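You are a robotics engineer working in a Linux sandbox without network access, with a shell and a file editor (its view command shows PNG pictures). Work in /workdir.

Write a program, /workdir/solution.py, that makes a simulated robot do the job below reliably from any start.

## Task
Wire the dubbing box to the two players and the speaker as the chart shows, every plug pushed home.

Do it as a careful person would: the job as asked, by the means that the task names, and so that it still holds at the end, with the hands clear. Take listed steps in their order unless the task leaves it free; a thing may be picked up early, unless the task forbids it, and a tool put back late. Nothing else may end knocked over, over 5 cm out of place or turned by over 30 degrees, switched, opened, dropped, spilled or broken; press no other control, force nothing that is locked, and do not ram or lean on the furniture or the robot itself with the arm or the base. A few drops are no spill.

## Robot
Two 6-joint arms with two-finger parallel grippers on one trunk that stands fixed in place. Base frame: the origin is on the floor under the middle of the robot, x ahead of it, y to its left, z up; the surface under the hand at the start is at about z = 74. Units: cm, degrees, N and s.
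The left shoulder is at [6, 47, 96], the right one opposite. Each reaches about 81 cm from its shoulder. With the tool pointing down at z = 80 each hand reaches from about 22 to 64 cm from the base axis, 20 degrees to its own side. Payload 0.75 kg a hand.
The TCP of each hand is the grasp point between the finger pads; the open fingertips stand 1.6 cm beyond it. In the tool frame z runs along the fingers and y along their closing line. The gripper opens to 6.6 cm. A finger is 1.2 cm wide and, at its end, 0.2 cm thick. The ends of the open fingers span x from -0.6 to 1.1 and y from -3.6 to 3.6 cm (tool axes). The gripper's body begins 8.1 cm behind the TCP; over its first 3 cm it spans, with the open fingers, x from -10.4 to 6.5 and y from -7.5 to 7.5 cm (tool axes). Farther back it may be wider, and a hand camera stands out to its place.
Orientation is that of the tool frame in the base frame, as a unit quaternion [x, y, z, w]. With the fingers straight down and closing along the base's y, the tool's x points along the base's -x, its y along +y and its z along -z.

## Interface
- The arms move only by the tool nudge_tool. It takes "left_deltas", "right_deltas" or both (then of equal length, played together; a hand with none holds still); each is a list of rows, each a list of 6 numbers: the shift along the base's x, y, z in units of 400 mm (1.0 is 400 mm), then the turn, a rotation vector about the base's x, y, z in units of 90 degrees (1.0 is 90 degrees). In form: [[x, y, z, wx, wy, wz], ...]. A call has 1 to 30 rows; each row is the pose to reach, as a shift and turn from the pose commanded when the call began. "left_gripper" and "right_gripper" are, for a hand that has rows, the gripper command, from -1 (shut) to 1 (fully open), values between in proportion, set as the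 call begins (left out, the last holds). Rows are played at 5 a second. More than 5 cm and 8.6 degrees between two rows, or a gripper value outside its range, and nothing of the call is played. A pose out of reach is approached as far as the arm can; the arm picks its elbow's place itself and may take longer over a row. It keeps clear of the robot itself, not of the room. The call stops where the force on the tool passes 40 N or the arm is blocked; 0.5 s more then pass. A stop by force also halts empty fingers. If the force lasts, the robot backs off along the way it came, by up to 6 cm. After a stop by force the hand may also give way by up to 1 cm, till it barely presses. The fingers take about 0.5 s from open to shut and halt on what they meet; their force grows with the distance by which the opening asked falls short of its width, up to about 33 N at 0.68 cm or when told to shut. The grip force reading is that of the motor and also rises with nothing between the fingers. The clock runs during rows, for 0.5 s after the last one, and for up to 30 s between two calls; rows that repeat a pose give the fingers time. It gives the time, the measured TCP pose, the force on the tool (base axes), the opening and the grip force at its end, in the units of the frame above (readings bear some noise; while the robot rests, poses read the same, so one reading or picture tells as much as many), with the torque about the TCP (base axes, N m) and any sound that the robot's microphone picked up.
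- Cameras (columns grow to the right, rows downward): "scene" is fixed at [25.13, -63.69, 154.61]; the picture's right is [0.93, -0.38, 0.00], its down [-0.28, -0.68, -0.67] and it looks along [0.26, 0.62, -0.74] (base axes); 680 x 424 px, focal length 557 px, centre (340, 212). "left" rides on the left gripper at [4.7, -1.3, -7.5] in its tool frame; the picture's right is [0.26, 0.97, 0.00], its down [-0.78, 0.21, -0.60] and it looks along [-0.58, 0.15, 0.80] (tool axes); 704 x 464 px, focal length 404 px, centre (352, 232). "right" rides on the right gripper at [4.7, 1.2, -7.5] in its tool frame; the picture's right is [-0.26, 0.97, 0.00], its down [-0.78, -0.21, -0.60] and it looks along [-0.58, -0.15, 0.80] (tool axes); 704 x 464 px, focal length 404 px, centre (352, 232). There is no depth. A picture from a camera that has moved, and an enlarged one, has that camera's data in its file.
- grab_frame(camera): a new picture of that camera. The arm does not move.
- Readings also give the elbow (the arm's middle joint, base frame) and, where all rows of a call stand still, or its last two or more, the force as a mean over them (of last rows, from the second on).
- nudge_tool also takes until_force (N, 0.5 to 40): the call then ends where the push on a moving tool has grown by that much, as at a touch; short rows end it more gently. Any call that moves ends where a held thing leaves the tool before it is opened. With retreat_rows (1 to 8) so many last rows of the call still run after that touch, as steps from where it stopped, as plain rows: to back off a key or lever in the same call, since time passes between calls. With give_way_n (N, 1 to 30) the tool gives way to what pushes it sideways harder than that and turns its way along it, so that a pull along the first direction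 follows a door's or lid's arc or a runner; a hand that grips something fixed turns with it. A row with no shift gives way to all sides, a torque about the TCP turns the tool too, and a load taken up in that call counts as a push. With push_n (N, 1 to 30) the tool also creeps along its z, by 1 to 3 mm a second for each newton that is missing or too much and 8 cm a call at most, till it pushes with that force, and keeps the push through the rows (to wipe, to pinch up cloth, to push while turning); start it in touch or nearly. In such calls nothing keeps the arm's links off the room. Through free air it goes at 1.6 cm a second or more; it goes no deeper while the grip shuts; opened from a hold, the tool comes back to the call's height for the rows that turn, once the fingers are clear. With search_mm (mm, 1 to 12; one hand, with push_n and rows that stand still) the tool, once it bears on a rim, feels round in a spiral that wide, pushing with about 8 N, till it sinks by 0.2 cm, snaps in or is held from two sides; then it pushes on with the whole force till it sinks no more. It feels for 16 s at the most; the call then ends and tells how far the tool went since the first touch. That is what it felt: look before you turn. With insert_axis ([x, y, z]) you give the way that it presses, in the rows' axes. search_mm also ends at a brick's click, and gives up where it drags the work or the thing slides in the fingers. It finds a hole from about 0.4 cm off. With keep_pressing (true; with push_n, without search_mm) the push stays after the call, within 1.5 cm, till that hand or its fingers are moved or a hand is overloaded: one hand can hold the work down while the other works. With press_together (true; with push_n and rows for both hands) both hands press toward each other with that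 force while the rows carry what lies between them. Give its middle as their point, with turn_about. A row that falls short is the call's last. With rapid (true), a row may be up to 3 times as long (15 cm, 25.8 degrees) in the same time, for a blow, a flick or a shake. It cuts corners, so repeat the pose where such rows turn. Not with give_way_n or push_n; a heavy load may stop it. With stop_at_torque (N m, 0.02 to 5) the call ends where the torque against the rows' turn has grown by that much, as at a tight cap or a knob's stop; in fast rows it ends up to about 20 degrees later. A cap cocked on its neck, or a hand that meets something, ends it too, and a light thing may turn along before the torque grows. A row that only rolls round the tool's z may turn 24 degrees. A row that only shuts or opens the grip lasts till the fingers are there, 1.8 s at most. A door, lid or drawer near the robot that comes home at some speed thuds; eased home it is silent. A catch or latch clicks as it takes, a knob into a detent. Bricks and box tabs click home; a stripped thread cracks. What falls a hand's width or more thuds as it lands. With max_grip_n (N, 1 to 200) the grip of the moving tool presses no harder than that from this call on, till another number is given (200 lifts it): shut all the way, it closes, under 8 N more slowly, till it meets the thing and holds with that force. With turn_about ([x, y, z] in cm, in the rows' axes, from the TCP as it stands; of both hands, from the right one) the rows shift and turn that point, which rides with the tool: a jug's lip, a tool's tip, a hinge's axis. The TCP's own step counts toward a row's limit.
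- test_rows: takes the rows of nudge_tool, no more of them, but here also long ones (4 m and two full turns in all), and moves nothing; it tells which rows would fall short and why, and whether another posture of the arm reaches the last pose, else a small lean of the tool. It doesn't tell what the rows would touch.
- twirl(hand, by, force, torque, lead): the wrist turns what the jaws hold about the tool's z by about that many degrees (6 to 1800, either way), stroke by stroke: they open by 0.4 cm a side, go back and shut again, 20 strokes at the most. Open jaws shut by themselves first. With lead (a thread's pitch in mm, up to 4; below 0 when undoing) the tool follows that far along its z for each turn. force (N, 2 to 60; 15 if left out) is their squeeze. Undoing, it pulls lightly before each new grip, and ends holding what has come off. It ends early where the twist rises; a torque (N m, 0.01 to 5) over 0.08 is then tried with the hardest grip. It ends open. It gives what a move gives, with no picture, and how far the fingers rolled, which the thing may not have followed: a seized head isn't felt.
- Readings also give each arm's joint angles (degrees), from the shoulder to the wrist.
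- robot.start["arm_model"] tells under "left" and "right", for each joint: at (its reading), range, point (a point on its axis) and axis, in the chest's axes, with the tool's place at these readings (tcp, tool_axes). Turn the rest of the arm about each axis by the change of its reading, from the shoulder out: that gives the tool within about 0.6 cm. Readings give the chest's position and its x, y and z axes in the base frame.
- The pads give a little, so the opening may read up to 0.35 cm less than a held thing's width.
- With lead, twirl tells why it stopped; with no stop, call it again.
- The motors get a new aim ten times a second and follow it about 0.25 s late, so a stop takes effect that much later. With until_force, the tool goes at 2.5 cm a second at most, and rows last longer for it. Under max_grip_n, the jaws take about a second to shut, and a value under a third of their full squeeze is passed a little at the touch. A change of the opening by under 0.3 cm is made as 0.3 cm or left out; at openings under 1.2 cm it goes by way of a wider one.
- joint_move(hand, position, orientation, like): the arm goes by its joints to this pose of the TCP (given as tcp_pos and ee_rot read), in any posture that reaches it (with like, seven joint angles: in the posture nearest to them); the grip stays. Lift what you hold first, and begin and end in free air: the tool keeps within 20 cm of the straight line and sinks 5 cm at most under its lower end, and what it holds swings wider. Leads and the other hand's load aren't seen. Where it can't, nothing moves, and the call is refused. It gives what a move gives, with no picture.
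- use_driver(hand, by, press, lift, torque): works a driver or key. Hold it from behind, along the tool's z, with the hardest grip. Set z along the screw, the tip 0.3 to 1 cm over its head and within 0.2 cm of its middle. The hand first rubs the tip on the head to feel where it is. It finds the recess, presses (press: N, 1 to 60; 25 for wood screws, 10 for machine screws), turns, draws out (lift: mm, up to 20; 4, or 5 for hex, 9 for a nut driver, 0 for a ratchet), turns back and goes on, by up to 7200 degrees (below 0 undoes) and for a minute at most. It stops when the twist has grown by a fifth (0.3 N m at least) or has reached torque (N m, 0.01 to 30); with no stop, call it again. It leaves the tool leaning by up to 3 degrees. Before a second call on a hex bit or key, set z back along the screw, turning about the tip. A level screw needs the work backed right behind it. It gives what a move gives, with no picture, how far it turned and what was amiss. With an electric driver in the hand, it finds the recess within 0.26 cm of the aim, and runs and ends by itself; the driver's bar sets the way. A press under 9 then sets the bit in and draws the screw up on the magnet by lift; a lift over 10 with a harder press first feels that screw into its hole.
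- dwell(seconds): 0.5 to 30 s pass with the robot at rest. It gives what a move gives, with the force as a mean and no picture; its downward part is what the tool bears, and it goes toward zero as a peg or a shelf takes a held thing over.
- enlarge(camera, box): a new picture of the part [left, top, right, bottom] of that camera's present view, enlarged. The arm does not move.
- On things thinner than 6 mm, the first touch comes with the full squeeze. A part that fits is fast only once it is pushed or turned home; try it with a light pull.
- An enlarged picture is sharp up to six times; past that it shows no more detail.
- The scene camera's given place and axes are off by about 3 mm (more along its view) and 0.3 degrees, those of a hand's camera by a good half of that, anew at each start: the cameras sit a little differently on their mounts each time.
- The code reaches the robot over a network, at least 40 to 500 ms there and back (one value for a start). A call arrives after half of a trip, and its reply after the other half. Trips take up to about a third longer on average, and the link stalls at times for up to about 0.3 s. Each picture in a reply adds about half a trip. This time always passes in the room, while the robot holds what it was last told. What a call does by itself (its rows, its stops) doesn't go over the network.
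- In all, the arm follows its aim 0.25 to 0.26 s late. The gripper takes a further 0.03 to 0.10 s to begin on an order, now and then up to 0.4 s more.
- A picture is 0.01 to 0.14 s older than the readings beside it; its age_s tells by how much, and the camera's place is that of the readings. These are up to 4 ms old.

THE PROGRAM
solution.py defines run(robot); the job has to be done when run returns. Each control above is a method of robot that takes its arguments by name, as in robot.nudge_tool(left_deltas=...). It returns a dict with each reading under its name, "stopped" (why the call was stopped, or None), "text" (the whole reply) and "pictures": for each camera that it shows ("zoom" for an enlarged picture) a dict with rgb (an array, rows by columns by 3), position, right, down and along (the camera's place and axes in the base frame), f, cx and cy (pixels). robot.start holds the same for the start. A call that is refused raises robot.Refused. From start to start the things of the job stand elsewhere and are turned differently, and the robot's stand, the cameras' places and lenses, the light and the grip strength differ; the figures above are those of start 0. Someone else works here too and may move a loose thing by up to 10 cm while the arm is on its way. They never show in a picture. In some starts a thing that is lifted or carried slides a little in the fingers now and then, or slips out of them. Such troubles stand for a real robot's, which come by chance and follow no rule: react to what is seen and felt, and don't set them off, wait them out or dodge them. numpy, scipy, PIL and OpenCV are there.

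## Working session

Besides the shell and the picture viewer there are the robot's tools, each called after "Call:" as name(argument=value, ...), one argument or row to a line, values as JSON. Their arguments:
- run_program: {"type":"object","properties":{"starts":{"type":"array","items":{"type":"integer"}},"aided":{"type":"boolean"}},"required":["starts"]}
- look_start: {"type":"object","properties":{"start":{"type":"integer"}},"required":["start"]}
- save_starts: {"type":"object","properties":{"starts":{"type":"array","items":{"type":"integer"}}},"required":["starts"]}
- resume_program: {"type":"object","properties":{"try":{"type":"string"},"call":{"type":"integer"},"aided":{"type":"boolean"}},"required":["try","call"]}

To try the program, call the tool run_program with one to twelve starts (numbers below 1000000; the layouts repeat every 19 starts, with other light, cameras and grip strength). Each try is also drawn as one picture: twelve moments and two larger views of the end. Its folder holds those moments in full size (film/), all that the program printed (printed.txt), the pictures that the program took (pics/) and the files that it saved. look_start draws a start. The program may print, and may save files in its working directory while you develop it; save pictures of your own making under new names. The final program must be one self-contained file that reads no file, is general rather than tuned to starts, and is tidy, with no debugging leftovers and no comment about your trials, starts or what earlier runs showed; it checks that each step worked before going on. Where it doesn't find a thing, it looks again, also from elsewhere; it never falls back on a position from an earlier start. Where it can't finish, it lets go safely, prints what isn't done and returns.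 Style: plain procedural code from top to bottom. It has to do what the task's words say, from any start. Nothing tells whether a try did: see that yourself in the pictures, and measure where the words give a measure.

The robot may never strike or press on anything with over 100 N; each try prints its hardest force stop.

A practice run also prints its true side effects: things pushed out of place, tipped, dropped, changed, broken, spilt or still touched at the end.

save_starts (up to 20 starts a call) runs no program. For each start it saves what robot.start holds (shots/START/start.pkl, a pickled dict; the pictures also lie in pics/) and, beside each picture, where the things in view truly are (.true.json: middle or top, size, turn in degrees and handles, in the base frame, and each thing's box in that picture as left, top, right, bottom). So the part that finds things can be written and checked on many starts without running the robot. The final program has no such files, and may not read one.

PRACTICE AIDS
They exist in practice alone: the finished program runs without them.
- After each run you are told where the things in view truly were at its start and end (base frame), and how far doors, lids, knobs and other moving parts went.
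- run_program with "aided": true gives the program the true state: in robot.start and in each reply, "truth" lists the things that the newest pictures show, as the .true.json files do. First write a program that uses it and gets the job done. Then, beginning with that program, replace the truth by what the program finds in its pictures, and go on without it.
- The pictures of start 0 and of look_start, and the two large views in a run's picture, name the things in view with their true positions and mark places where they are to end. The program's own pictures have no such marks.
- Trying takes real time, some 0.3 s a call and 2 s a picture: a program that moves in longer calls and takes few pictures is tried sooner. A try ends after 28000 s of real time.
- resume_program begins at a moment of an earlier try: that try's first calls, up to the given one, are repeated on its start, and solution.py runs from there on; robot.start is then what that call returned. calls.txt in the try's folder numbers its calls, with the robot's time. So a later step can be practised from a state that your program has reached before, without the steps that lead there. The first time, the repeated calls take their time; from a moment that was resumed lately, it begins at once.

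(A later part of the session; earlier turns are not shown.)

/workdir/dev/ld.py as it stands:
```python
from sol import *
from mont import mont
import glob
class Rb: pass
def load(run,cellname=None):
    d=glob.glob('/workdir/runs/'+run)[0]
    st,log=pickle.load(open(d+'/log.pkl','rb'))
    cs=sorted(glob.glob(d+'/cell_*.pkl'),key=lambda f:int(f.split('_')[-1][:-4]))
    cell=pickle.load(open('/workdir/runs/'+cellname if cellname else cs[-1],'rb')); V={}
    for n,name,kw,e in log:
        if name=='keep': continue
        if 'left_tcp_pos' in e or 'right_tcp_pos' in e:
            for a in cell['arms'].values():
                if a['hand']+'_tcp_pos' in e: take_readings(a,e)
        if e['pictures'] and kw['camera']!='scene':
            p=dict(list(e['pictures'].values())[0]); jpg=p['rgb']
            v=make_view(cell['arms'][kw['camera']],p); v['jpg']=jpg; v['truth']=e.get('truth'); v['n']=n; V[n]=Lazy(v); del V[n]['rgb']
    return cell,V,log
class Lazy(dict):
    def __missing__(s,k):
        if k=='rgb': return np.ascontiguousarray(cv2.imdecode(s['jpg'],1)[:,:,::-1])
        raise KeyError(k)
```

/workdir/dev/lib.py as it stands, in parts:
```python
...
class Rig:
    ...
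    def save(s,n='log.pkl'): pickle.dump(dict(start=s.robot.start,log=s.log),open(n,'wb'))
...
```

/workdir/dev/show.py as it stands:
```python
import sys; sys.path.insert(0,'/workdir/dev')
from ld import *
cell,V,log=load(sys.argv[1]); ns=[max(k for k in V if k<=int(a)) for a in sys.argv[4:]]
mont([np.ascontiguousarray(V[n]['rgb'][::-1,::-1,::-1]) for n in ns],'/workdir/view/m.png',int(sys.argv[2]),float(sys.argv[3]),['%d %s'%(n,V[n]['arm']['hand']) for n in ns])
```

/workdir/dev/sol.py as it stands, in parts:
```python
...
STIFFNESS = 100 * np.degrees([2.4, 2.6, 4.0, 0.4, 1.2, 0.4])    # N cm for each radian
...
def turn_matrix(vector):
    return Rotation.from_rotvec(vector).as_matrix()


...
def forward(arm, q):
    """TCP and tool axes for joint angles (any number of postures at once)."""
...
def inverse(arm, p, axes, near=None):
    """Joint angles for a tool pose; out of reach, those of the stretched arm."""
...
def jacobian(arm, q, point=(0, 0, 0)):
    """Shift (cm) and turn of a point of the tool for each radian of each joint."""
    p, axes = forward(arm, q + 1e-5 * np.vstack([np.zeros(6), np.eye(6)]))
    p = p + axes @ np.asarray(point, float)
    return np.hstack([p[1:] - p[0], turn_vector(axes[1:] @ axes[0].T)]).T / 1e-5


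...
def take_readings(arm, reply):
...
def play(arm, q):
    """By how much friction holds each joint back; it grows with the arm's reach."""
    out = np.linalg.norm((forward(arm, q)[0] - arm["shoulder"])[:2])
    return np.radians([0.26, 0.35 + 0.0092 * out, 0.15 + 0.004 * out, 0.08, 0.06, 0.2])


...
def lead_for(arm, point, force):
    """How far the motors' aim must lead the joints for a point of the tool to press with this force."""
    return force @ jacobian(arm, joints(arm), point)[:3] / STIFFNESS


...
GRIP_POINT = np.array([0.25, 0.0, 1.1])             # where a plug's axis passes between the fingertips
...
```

View /workdir/view/m.png

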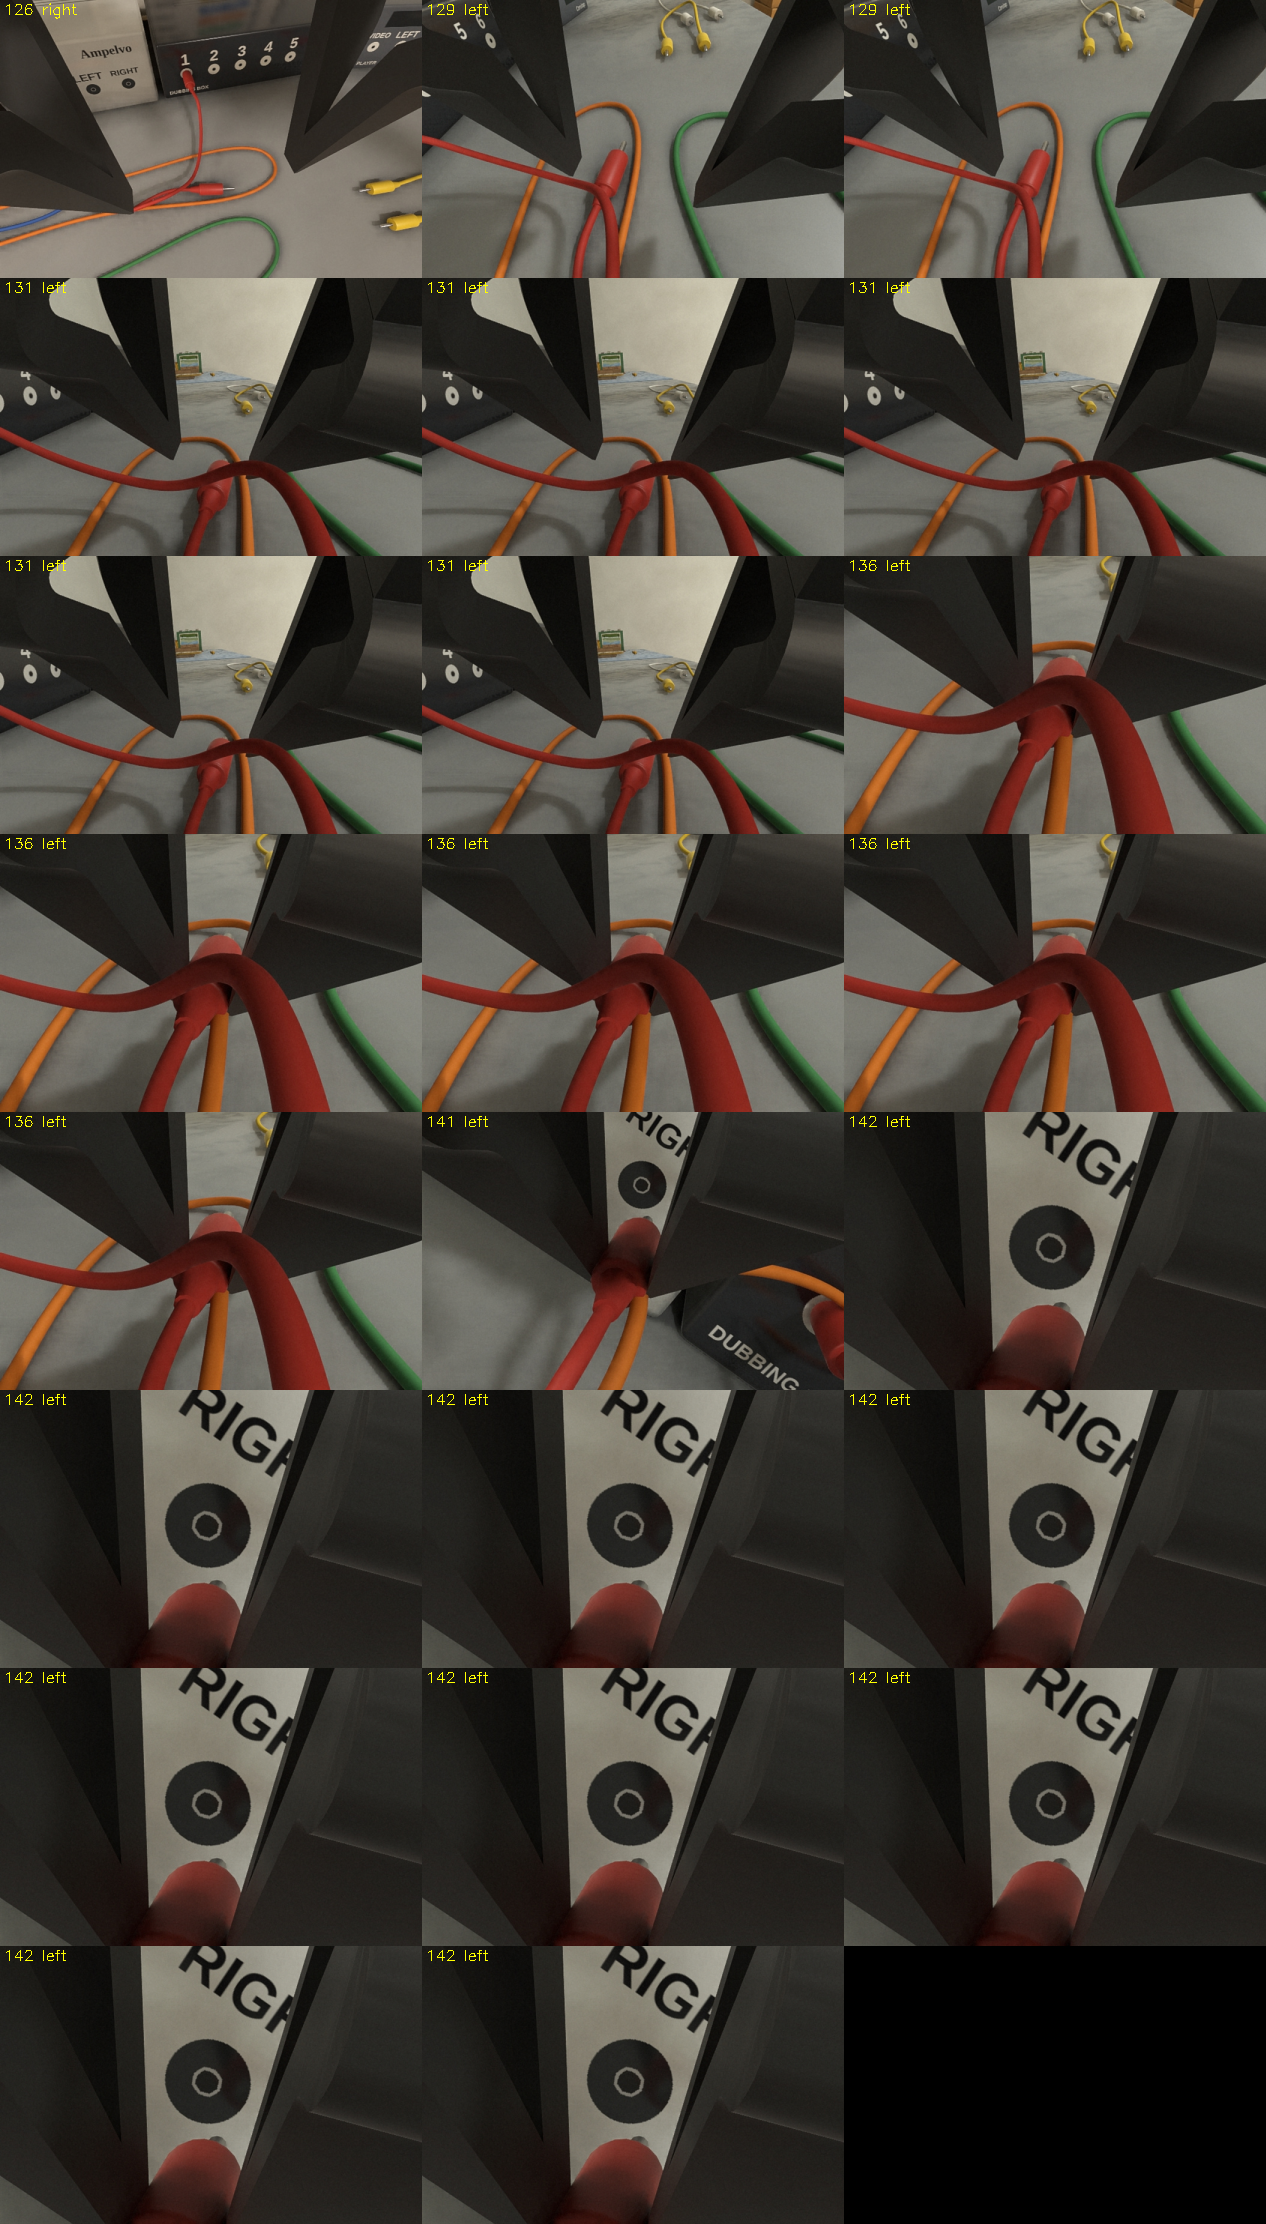

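```bash
cd /workdir; cat src/p4_plugs.py
```

```text
# ---------------------------------------------------------------- seeing plugs

HUES = {"red": (3.5, 0.65), "orange": (24, 0.74), "yellow": (47, 0.67), "green": (127, 0.42), "blue": (221, 0.59)}
WARMTH = 6.0    # how much the white lead's cream tint counts, beside its brightness, against the grey table

# A plug along its axis, from its middle (cm): sleeve, body, pin.
SLEEVE_END, BODY_REAR, BODY_FRONT, PIN_TIP = -2.5, -1.5, 1.1, 2.5
BODY_RADIUS, CORD_RADIUS = 0.65, 0.2


def white_balance(views):
    """A camera's colour cast, taken from the grey surfaces that it has seen."""
    pixels = np.concatenate([view["rgb"][:200:4, ::4].reshape(-1, 3) for view in views]).astype(np.float32)
    pixels = pixels[(pixels.min(1) > 40) & (pixels.min(1) > 0.7 * pixels.max(1))]
    return np.median(pixels / pixels.mean(1, keepdims=True), 0)


def colour_signal(view, colour):
    """How much of a lead's colour each pixel holds, and the pixel's brightness."""
    rgb = cv2.GaussianBlur(view["rgb"].astype(np.float32), (0, 0), 0.9) / view["arm"]["cast"]
    grey = rgb.mean(2)
    if colour == "white":
        red, green, blue = np.moveaxis(np.log(rgb + 6), 2, 0)
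        pale = np.clip((0.32 - red + blue) / 0.12, 0, 1) * np.clip(2 - np.abs(green - 0.7 * red - 0.3 * blue) / 0.06, 0, 1)
        return grey * pale * np.exp(WARMTH * np.minimum(red - blue, 0.15)), grey
    pure = cv2.cvtColor(np.float32([[[*HUES[colour], 1]]]), cv2.COLOR_HSV2RGB)[0, 0]
    tint = pure / pure.mean() - 1
    amount = rgb @ (tint / (tint @ tint))
    stray = np.abs(rgb @ (np.cross(tint, unit(np.ones(3))) / (tint @ tint)).astype(np.float32))
    allowed = (0.6 if colour in ("green", "blue") else 0.18) * np.abs(amount) + 2
    return np.maximum(amount, 0) * np.clip(2.5 - 2 * stray / allowed, 0, 1), grey


def table_points(cell, view, pixels, height=0.0):
    """Where the pixels' rays come down to that height above the table."""
    rays = np.concatenate([(pixels - view["centre"]) / view["f"], np.ones(pixels.shape[:-1] + (1,))], -1) @ view["axes"].T
    return view["at"] + rays * (cell["table"] + height - view["at"][2]) / np.minimum(rays[..., 2:], -0.01)


def in_sight(cell, view, points):
    """Which points of the table a picture shows, with no unit, finger or part of the robot's platform in the way."""
    p, axes = view["tool"]
    pixels, rays = project(view, points), points - view["at"]
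    upward = rays / np.minimum(rays[..., 2:], -0.01)
    seen = np.all((pixels > -1) & (pixels < view["arm"]["size"]), -1) & (clearance(cell, points) > 0)
    seen &= (points + upward * (PLATFORM_TOP - points[..., 2:]))[..., 0] > PLATFORM_FRONT - 0.5
    for height in (1.5, 3.5, 6, 9):
        seen &= room_from_units(cell, points + height * upward) > 0
    eye, rays = (view["at"] - p) @ axes, rays @ axes
    for z in np.linspace(-4, 1.8, 14):
        low, high, thickness = (np.interp(z, FINGERS[::-1, 0], sizes) for sizes in FINGERS[::-1, 1:].T)
        x, y, _ = np.moveaxis(eye + rays * (z - eye[2]) / np.maximum(rays[..., 2:], 0.01), -1, 0)
        seen &= outside(low - x, x - high, np.abs(np.abs(y) - (view["opening"] + thickness) / 2) - thickness / 2) > 0.15
    return seen


def colour_share(cell, view, colour):
    """From 0 to 1, how surely each pixel shows a lead. White is what stands out from the table round it."""
    signal, grey = colour_signal(view, colour)
    if colour != "white":
        return np.clip((signal / (grey + 6) - 0.3) / 0.35, 0, 1)
    step = int(np.clip(0.6 * view["f"] / (view["at"][2] - cell["table"]), 8, 24))
    pixels = np.moveaxis(np.mgrid[step // 2:grey.shape[0]:step, step // 2:grey.shape[1]:step][::-1], 0, -1)
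    values = sample(signal, pixels)
    bare = in_sight(cell, view, table_points(cell, view, pixels)) & (values > 0.5 * sample(grey, pixels))
    around = np.lib.stride_tricks.sliding_window_view(np.pad(np.where(bare, values, 999), 5, constant_values=999), (11, 11))
    around = np.sort(around.reshape(bare.shape + (-1,)), -1)
    ground = np.take_along_axis(around, np.sum(around < 999, -1, keepdims=True) // 2, -1)[..., 0]
    return np.clip((signal / (cv2.resize(ground, grey.shape[::-1]) + 2) - 1.15) / 0.2, 0, 1)


def plug_outline(middle, axis, eye):
    """Points on a plug's outline as seen from the eye, with tangents, outward directions and which are in sight."""
    ahead = (eye - middle) @ axis
    near = eye - middle - ahead * axis
    height = max(np.linalg.norm(near), 1.0)
    near = unit(near)
    side = np.cross(axis, near)
    rows = []
    for sign in (1, -1):
        rows += [(s, BODY_RADIUS, sign * np.arccos(BODY_RADIUS / height), 0, 0) for s in np.linspace(-1.3, 0.85, 12)]
        graze = np.arccos(np.clip((0.42 + 0.15 * (ahead - BODY_REAR)) / height, -0.9, 0.9))
        rows += [(s, 0.42 + 0.15 * (s - BODY_REAR), sign * graze, 0.15, 0) for s in np.linspace(-2.42, -1.7, 5)]
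        rows += [(BODY_FRONT, 0.6, sign * (a if ahead < BODY_FRONT else np.pi - a), 0, 1)
                 for a in np.linspace(0.1, 1.1, 6)]
        rows += [(-1.46, 0.62, sign * (a if ahead > BODY_REAR else np.pi - a), 0, -1) for a in (0.9, 1.05, 1.2)]
    s, radius, angle, slope, end = np.array(rows).T[..., None]
    spoke = np.cos(angle) * near + np.sin(angle) * side
    tangents = np.where(end == 0, axis + slope * spoke, np.cross(axis, spoke))
    hidden = (slope > 0) & (s > BODY_REAR - 0.1 - 0.5 * abs(ahead - BODY_REAR) / height)
    return middle + s * axis + radius * spoke, tangents, np.where(end == 0, spoke, end * axis), ~hidden[:, 0]


def outline_edges(view, signal, colour, middle, axis, reach):
    """Search up to reach cm across the expected outline for the plug's true edge."""
    points, tangents, outward, usable = plug_outline(middle, axis, view["at"])
    pixels = project(view, points)
    normals = unit((project(view, points + 0.01 * tangents) - pixels) @ [[0, 1], [-1, 0]] + 1e-12)
    normals *= np.sign(np.sum(normals * (project(view, points + 0.01 * outward) - pixels), 1, keepdims=True) + 1e-12)
    scale = view["f"] / max((middle - view["at"]) @ view["axes"][:, 2], 1.0)
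    half = max(1.5, 0.035 * scale)
    steps = np.arange(-np.ceil(2 * reach * scale) - 2, np.ceil(2 * reach * scale) + 3) / 2
    inside, outside = (sample(signal, pixels[:, None] + (steps + d)[:, None] * normals[:, None]) for d in (-half, half))
    fall = (inside - outside) / (np.percentile(inside, 80, axis=1, keepdims=True) + 6)
    strength = fall if colour == "white" else fall * np.clip(1.4 - outside / (inside + 1e-3), 0, 1)
    best = np.argmax(strength * (1 - 0.3 * (steps / steps[-1]) ** 2), 1)
    peak = fall[np.arange(len(best)), best]
    weight = np.maximum(fall - 0.5 * peak[:, None], 0) * (np.abs(steps - steps[best, None]) < 2 * half) + 1e-9
    found = pixels + (weight @ steps / weight.sum(1))[:, None] * normals
    usable &= np.all((pixels > 4) & (pixels < np.array(signal.shape[::-1]) - 5), 1)
    if view["opening"] < 1.7:
        x, y, z = ((points - view["tool"][0]) @ view["tool"][1]).T
        covered = (x < 1.0) & ((x > -0.55) | (y * view["arm"]["eye"][1] > 0))
        usable &= ~(covered & (np.abs(y) > view["opening"] / 2 - 0.15) & (z < 3.5))
    return found, normals, usable, peak > (0.12 if colour == "white" else 0.2), scale


def fit_plug(sights, colour, middle, axis, prior, reaches=(0.3, 0.2, 0.12, 0.08)):
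    """Fit a plug's pose to its outline in (view, signal) pairs; prior(middle, axis) gives further misfits."""
    for reach in reaches:
        edges = [outline_edges(view, signal, colour, middle, axis, reach) for view, signal in sights]
        across = np.linalg.svd(axis[None])[2][1:]

        def misfit(x):
            moved, turned = middle + x[:3], unit(axis + x[3:] @ across)
            parts = []
            for (view, _), (found, normals, usable, strong, scale) in zip(sights, edges):
                off = np.sum((project(view, plug_outline(moved, turned, view["at"])[0]) - found) * normals, 1)
                parts.append(off[usable & strong] / (0.5 + 0.012 * scale))
            return np.concatenate(parts), np.asarray(prior(moved, turned), float)

        x = np.zeros(5)
        off, belief = misfit(x)
        start = np.r_[off, belief]
        slopes = np.array([np.concatenate(misfit(1e-4 * e)) - start for e in np.eye(5)]).T / 1e-4
        for width in (8, 4, 2.5, 2, 2):
            now = start + slopes @ x
            weight = np.r_[1 / (1 + (now[:len(off)] / width) ** 2) ** 2, np.ones(len(belief))]
            firmness = (slopes.T * weight) @ slopes + np.diag([4, 4, 4, 10, 10])
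            x = -np.linalg.solve(firmness, (slopes.T * weight) @ start)
        off = misfit(x)[0]
        middle, axis = middle + x[:3], unit(axis + x[3:] @ across)
    in_sight = sum(e[2].sum() for e in edges)
    return {"colour": colour, "middle": middle, "axis": axis, "sights": sights,
            "match": np.sum(np.abs(off) < 2.2) / max(in_sight, 25)}


def best_fit(sights, colour, prior, guesses):
    """Fit a plug from one guessed (middle, axis) after another till it fits well."""
    best = {"match": -1}
    for middle, axis in guesses:
        if best["match"] < 0.9:
            plug = fit_plug(sights, colour, middle, axis, prior, (0.4, 0.3, 0.2, 0.12, 0.08, 0.06))
            best = plug if plug["match"] > best["match"] + 0.02 else best
    return best


def plug_likeness(view, share, middles, axes):
    """Up to 1, how much the lead's colour lies in the shape of a plug, for each of these poses."""
    sight = unit(view["at"] - middles)
    side = unit(np.cross(axes, sight))
    slant = np.abs(np.sum(axes * sight, -1))
    rim = BODY_RADIUS * slant / np.sqrt(1.01 - slant**2)
    marks = [(s, t, 0, 1.0) for s in (-1.25, -0.55, 0.15, 0.85) for t in (-0.45, 0, 0.45)]
    marks += [(-1.9, 0, 0, 1.5), (-2.35, 0, 0, 1.5), (-2.9, 0, 0, 1.5)]
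    marks += [(s, t, 0, -0.8) for s in (-1.25, -0.55, 0.15, 0.85) for t in (-0.9, 0.9)]
    marks += [(1.35, t, 1, -1.5) for t in (-0.4, 0.4)] + [(-1.95, t, -0.6, -1.5) for t in (-0.58, 0.58)]
    marks += [(1.35, 0, 1, -0.7), (2.9, 0, 0, -1.0)]
    s, t, extra, weight = np.array(marks).T
    points = middles[:, None] + (s + extra * rim[:, None])[..., None] * axes[:, None] + t[:, None] * side[:, None]
    return (sample(share - 0.5, project(view, points)) + 0.5) @ weight / weight[weight > 0].sum()


def reversed_plug(middle, axis):
    """The pose of a plug that has its body in the same place but points the other way."""
    return middle + (BODY_FRONT + BODY_REAR) * axis, -axis


def fit_lying(cell, sights, colour, middle, axis):
    """Fit a plug that lies flat on the table or, where that fits badly, one that is propped up."""
    height = cell["table"] + BODY_RADIUS
    flat = fit_plug(sights, colour, middle, axis, lambda m, a: [(m[2] - height) / 0.2, a[2] / 0.06])
    if flat["match"] > 0.85:
        return flat
    propped = fit_plug(sights, colour, flat["middle"], flat["axis"], lambda m, a: [m[2] - height - 0.5, a[2] / 0.3])
    return propped if propped["match"] > flat["match"] + 0.1 and propped["middle"][2] > height else flat


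def find_lying(cell, view, colour):
    """The plugs of one colour that lie on the table, or hang low over it, in a picture; the surest first."""
    share, sights = colour_share(cell, view, colour), [(view, colour_signal(view, colour)[0])]
    thick = cv2.distanceTransform(cv2.medianBlur((share > 0.5).astype(np.uint8), 3), cv2.DIST_L2, 5)
    rows, columns = np.nonzero((thick > 2) & (thick >= cv2.dilate(thick, np.ones((5, 5)))))
    spots = table_points(cell, view, np.stack([columns, rows], 1), BODY_RADIUS)
    radius = thick[rows, columns] * ((spots - view["at"]) @ view["axes"][:, 2]) / view["f"]
    likely = (radius > 0.34) & (radius < 1.4) & (unit(spots - view["at"])[:, 2] < -0.55) & in_sight(cell, view, spots)
    grid = np.meshgrid(np.radians(np.arange(0, 360, 10)), np.linspace(-1, 1.25, 10), [-0.25, 0, 0.25])
    headings, along, aside = (g.ravel() for g in grid)
    shifts = (about(2, headings) @ np.stack([along, aside, 0 * along], 1)[..., None])[..., 0]
    tried, guesses = [], []
    for spot in spots[likely][np.argsort(np.abs(radius[likely] - BODY_RADIUS))]:
        if len(tried) < 60 and all(np.linalg.norm(spot - other) > 0.7 for other in tried):
            tried.append(spot)
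            for lift in (0, 1.5, 3):
                middles = spot + lift * (view["at"] - spot) / (view["at"] - spot)[2] + shifts
                scores = plug_likeness(view, share, middles, level(headings)) - 0.025 * lift
                best = np.argmax(scores)
                guesses.append((scores[best], spot + shifts[best], middles[best], level(headings[best])))
    plugs, tried = [], []
    for score, spot, middle, axis in sorted(guesses, key=lambda guess: -guess[0]):
        if score > 0.45 and len(tried) < 8 and all(np.linalg.norm(spot - other) > 1.1 for other in tried):
            tried.append(spot)
            fits = [fit_lying(cell, sights, colour, *pose) for pose in ((middle, axis), reversed_plug(middle, axis))]
            for fit in fits:
                fit["sureness"] = (fit["match"] + plug_likeness(view, share, fit["middle"][None], fit["axis"][None])[0]) / 2
            plug = max(fits, key=lambda fit: fit["sureness"])
            if plug["sureness"] > 0.6 and all(np.linalg.norm(plug["middle"] - p["middle"]) > 1.1 for p in plugs):
                plugs.append(plug)
    return sorted(plugs, key=lambda plug: -plug["sureness"])


def lead_mask(cell, view):
    """Where a picture shows any of the leads."""
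    return np.max([colour_share(cell, view, colour) for colour in [*HUES, "white"]], 0)


def clutter(view, mask, spot, axis, near):
    """How much of the places where the fingertips would come down beside a spot is taken by leads."""
    along, aside = np.meshgrid(np.linspace(-0.5, 0.5, 7), np.outer([1, -1], near + np.linspace(0, 0.5, 4)))
    points = spot + along[..., None] * axis + aside[..., None] * unit(np.cross(axis, view["at"] - spot))
    return sample(mask, project(view, points)).mean()


def trace_cord(cell, view, colour, start, heading):
    """Points along a cord, a centimetre apart, from a start on it as far as the picture shows it."""
    share = cv2.GaussianBlur(colour_share(cell, view, colour), (0, 0), 1.5)
    kinks, bends = (g.ravel() for g in np.meshgrid(np.linspace(-0.45, 0.45, 19), np.linspace(-0.35, 0.35, 11)))
    turns = kinks[:, None] + bends[:, None] * np.arange(14) / 4
    points = [table_points(cell, view, project(view, start), CORD_RADIUS + 0.1)]
    while len(points) < 45:
        arcs = points[-1] + np.cumsum(level(heading + turns), 1) / 4
        scores = sample(share, project(view, arcs)).mean(1) - 0.3 * np.abs(kinks) - 0.3 * np.abs(bends)
        best = np.argmax(scores)
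        if scores[best] < 0.25:
            break
        points.append(arcs[best, 3])
        heading += turns[best, 3]
    return np.array(points)


def seated_middle(cell, k):
    return cell["sockets"][k] - BODY_FRONT * socket_axes(cell, k)[:, 0]


def find_standing(cell, view, k, colour):
    """The plug that stands in a socket, with the gap between its body and the collar."""
    signal, grey = colour_signal(view, colour)
    axes, home = socket_axes(cell, k), seated_middle(cell, k)

    def prior(middle, axis):
        return np.r_[(middle - home)[2] / 0.25, axis @ axes[:, 1:] / [0.15, 0.06]]

    plug = best_fit([(view, signal)], colour, prior, [(home + axes @ [into, aside, 0], axes[:, 0])
                                                      for aside in (0, 0.5, -0.5) for into in (0, -0.6, 0.6, -1.2, 1.3)])
    gaps = np.arange(-0.3, 1.5, 0.025)
    eye = (view["at"] - plug["middle"]) @ axes
    angles = np.arctan2(eye[2], eye[1]) + np.linspace(-1.4, 1.4, 41)
    spokes = np.stack([np.cos(angles), np.sin(angles)], 1) @ axes[:, 1:].T
    centres = plug["middle"] + (BODY_FRONT + gaps)[:, None, None] * plug["axis"]
    inner, outer = (sample(grey, project(view, centres + (COLLAR_RADIUS + d) * spokes)) for d in (-0.06, 0.06))
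    rim = np.tanh(SOCKET_SHADE[k] * np.log((inner + 8) / (outer + 8)) / 0.35).mean(1)
    deeper = 0.1 * (SOCKET_SHADE[k] > 0)    # a light collar's rim reads so much deeper than its face
    return dict(plug, gap=gaps[np.argmax(ndimage.gaussian_filter1d(rim, 1.5))] - deeper, rim=rim.max())


def measure_held(arm):
    """Look at the plug in the fingers and note how it sits there. False if it is not there."""
    held = arm["held"]
    p, axes = tool_pose(arm)
    view = look_enlarged(arm, p + axes @ held["middle"], 1.7)
    p, axes = view["tool"]
    sights = [(view, colour_signal(view, held["colour"])[0])]

    def prior(middle, axis):
        axis = axis @ axes * np.sign(axis @ axes @ held["axis"])
        return np.r_[((middle - p) @ axes - held["middle"] * [1, 0, 1]) / [0.6, 0.2, 0.4],
                     (axis - held["axis"] * [1, 0, 1]) / [0.25, 0.02, 0.25]]

    guesses = [(p + axes @ (held["middle"] + slide * held["axis"]), axes @ about(1, tilt) @ held["axis"])
               for slide in (0, 0.6, -0.6) for tilt in (0, 0.25, -0.25)]
    best = best_fit(sights, held["colour"], prior, guesses + [reversed_plug(*guesses[0])])
    if best["match"] > 0.5:
        arm["held"] = dict(held, middle=(best["middle"] - p) @ axes, axis=best["axis"] @ axes)
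    D("  held", arm["held"]["middle"], "lean", np.degrees(lean_of(arm["held"])), "skew", arm["held"]["axis"][1], "match", best["match"], "open", arm["opening"])  #DBG
    return best["match"] > 0.6
```

```bash
cd /workdir && cat > dev/t21.py <<'E'
import sys,pickle,glob; sys.path.insert(0,'/workdir/dev')
from sol import *
np.set_printoptions(precision=1)
cell=pickle.load(open(sorted(glob.glob('/workdir/runs/022_start106/cell_*'))[0],'rb'))
st,log=pickle.load(open('/workdir/runs/022_start106/log.pkl','rb'))
big=[]
for n,name,kw,e in log:
    if name!='nudge_tool' or n>392: continue
    arm=cell['arms']['left' if 'left_deltas' in kw else 'right']; take_readings(arm,e)
    felt=-np.r_[arm["force"], 100*arm["torque"]]@jacobian(arm,arm["read"])/STIFFNESS
    if 383<=n: print(n,np.degrees(felt),np.degrees(lead_for(arm,GRIP_POINT,np.array([36-3*(389-n),0,0]))),np.degrees(play(arm,arm['read'])))
    big.append(np.degrees(np.abs(felt)))
print(np.percentile(big,[25,50,60],axis=0))
E
python3 dev/t21.py
```

```text
383 [-2.4 -2.  -1.5 -7.9 -1.9 -0.9] [-3.  -0.8 -0.9 -6.3 -1.3 -0. ] [0.3 0.9 0.4 0.1 0.1 0.2]
384 [-2.9 -2.3 -1.7 -9.5 -2.2 -0.9] [-3.5 -0.9 -1.  -7.3 -1.4 -0. ] [0.3 0.9 0.4 0.1 0.1 0.2]
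385 [ -3.2  -2.2  -1.8 -10.4  -2.4  -1.1] [-4.  -1.  -1.2 -8.3 -1.5 -0. ] [0.3 0.9 0.4 0.1 0.1 0.2]
386 [ -3.7  -2.3  -1.9 -11.8  -2.4  -1.4] [-4.5 -1.1 -1.3 -9.3 -1.5 -0. ] [0.3 0.9 0.4 0.1 0.1 0.2]
387 [ -4.2  -2.4  -1.8 -12.5  -1.8  -1.3] [ -5.   -1.2  -1.4 -10.2  -1.4  -0. ] [0.3 0.9 0.4 0.1 0.1 0.2]
388 [ -4.6  -2.5  -2.  -13.5  -2.   -1. ] [ -5.4  -1.3  -1.5 -11.   -1.3  -0. ] [0.3 0.9 0.4 0.1 0.1 0.2]
389 [ -4.8  -2.8  -2.4 -15.5  -2.4  -1.6] [ -5.9  -1.4  -1.6 -11.6  -1.2  -0.1] [0.3 0.9 0.4 0.1 0.1 0.2]
390 [ 0.1 -0.1 -0.7 -1.2 -1.8 -0. ] [ -7.3  -1.5  -1.5 -14.2  -0.8  -0.1] [0.3 0.9 0.4 0.1 0.1 0.2]
392 [ 0.5 -0.  -0.6 -0.8 -1.9 -0.2] [ -8.3  -1.7  -1.7 -16.4  -1.1  -0.1] [0.3 0.9 0.4 0.1 0.1 0.2]
[[0.1 0.2 0.5 0.3 1.  0.1]
 [0.2 0.4 0.7 0.7 1.5 0.2]
 [0.4 0.5 0.8 0.8 1.8 0.3]]
```

```bash
cd /workdir && cat > dev/t22.py <<'E'
import sys,pickle,glob,re; sys.path.insert(0,'/workdir/dev')
from sol import *
R=[]
for run in ('022_start100','022_start102','022_start107','022_start110','022_start111','022_start113'):
    cell=pickle.load(open(sorted(glob.glob('/workdir/runs/%s/cell_*'%run))[0],'rb'))
    st,log=pickle.load(open('/workdir/runs/%s/log.pkl'%run,'rb'))
    L={n:(kw,e) for n,name,kw,e in log if name=='nudge_tool'}; del log
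    P=[int(m[1]) for m in re.finditer(r'\[(\d+) \S+ +push',open('/workdir/runs/%s/dbg.txt'%run).read())]
    for n in P:
        if n+1 in P: continue
        kw,e=L[n+1]; h='left' if 'left_deltas' in kw else 'right'; arm=cell['arms'][h]; take_readings(arm,L[n][1])
        if arm['stopped'] or np.linalg.norm(arm['force'])<7: continue
        r=np.array(kw[h+'_deltas'][-1]); p,A=forward(arm,arm['read'])
        aim=inverse(arm,p-40*r[:3],turn_matrix(-r[3:]*np.pi/2)@A,arm['read'])
        tau=-np.r_[arm["force"], 100*arm["torque"]]@jacobian(arm,arm["read"])/100
        R.append(np.r_[np.degrees(aim-arm['read']),tau,np.degrees(arm['read']),int(run[-3:])])
R=np.array(R); np.save('/workdir/dev/lagtau.npy',R); print(len(R))
for j in range(6):
    a=np.polyfit(R[:,j],R[:,6+j],1); print(j+1,'range',R[:,j].min().round(1),R[:,j].max().round(1),'K,b',a,'res',np.std(R[:,6+j]-np.polyval(a,R[:,j])).round(2))
E
python3 dev/t22.py
```

```text
154
1 range -7.2 6.7 K,b [1.57 0.  ] res 0.6
2 range -2.3 0.7 K,b [ 2.9  -2.12] res 1.13
3 range -3.7 -0.5 K,b [ 3.2  -2.43] res 1.77
4 range -8.2 8.0 K,b [0.69 0.  ] res 0.34
5 range -2.9 2.6 K,b [ 1.39 -0.71] res 0.75
6 range -1.6 2.3 K,b [-0.42 -0.2 ] res 0.38
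```

```bash
cd /workdir && python3 - <<'E'
import numpy as np
from PIL import Image,ImageDraw
R=np.load('dev/lagtau.npy'); im=Image.new('RGB',(1200,700),'white'); d=ImageDraw.Draw(im)
col=dict(zip(np.unique(R[:,-1]),['red','green','blue','black','orange','purple']))
for j in range(6):
    ox,oy=400*(j%3),350*(j//3); x,y=R[:,j],R[:,6+j]; sx,sy=180/abs(x).max(),160/abs(y).max()
    d.line([ox+10,oy+175,ox+390,oy+175],'grey'); d.line([ox+200,oy+10,ox+200,oy+340],'grey'); d.text((ox+10,oy+5),'q%d  x max %.1f deg, y max %.1f Nm'%(j+1,abs(x).max(),abs(y).max()),'black')
    for a,b,r in zip(x,y,R[:,-1]): d.ellipse([ox+198+a*sx,oy+173-b*sy,ox+202+a*sx,oy+177-b*sy],col[r])
im.save('view/p.png')
E
```

```text
(no output)
```

View /workdir/view/p.png

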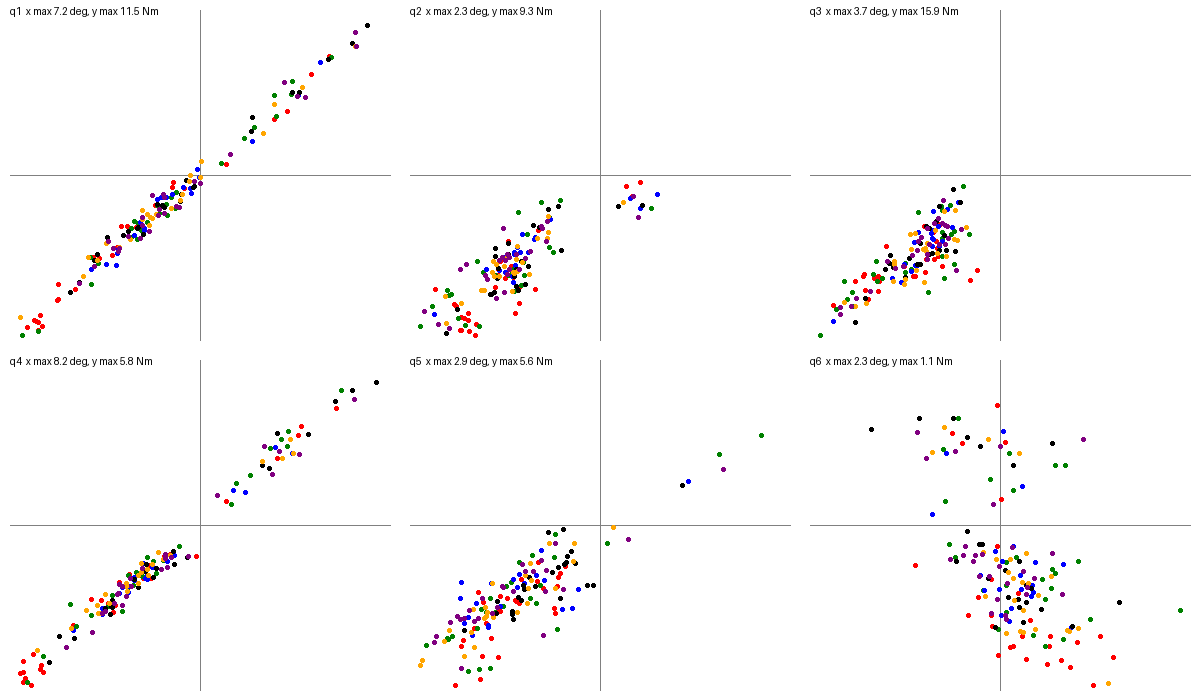

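```bash
cd /workdir; python3 - <<'E'
s=open('/workdir/dev/t22.py').read()
s=s.replace("        R.append(np.r_[np.degrees(aim-arm['read']),tau,","""        before=arm['read']; take_readings(arm,e)
        if arm['stopped']: continue
        tau2=-np.r_[arm["force"], 100*arm["torque"]]@jacobian(arm,arm["read"])/100
        R.append(np.r_[np.degrees(aim-before-(before-arm['read'])),tau-tau2,""")
s+='''
for j in range(6):
    x,y=R[:,j],R[:,6+j]; print(j+1,(x@y/(x@x)).round(2),(y@y/(x@y)).round(2),[(x[R[:,-1]==r]@y[R[:,-1]==r]/(x[R[:,-1]==r]**2).sum()).round(2).item() for r in np.unique(R[:,-1])])
print(np.linalg.lstsq(R[:,:6],R[:,6:12],rcond=None)[0].T)
'''
open('/workdir/dev/t22.py','w').write(s)
E
python3 dev/t22.py
```

```text
154
1 range -7.4 6.8 K,b [1.44 0.02] res 0.69
2 range -2.2 0.9 K,b [ 2.51 -2.43] res 1.44
3 range -3.8 -0.5 K,b [ 3.54 -2.3 ] res 1.79
4 range -7.5 6.3 K,b [0.76 0.06] res 0.28
5 range -2.9 2.0 K,b [ 1.4  -0.78] res 0.89
6 range -0.8 1.3 K,b [-0.03 -0.22] res 0.37
1 1.43 1.46 [1.4, 1.44, 1.46, 1.49, 1.38, 1.46]
2 4.24 4.79 [4.78, 3.94, 3.84, 3.94, 4.64, 4.14]
3 4.69 4.93 [4.71, 4.71, 4.52, 4.47, 4.96, 4.68]
4 0.75 0.76 [0.76, 0.75, 0.72, 0.77, 0.72, 0.75]
5 1.81 1.99 [2.05, 1.82, 1.73, 1.71, 1.87, 1.57]
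6 -0.12 -10.82 [0.51, -0.36, -0.14, 0.05, -0.27, -0.23]
[[ 1.29  0.07 -0.19  0.15  0.1   0.19]
 [ 0.45  1.83  1.   -0.38  0.94 -0.65]
 [ 0.55  0.76  3.55 -0.53  1.06 -1.58]
 [ 0.02 -0.11  0.06  0.75 -0.02  0.49]
 [ 0.29 -1.05  0.79 -0.28  1.79 -0.53]
 [ 0.   -0.03  0.01  0.1   0.03  0.09]]
```

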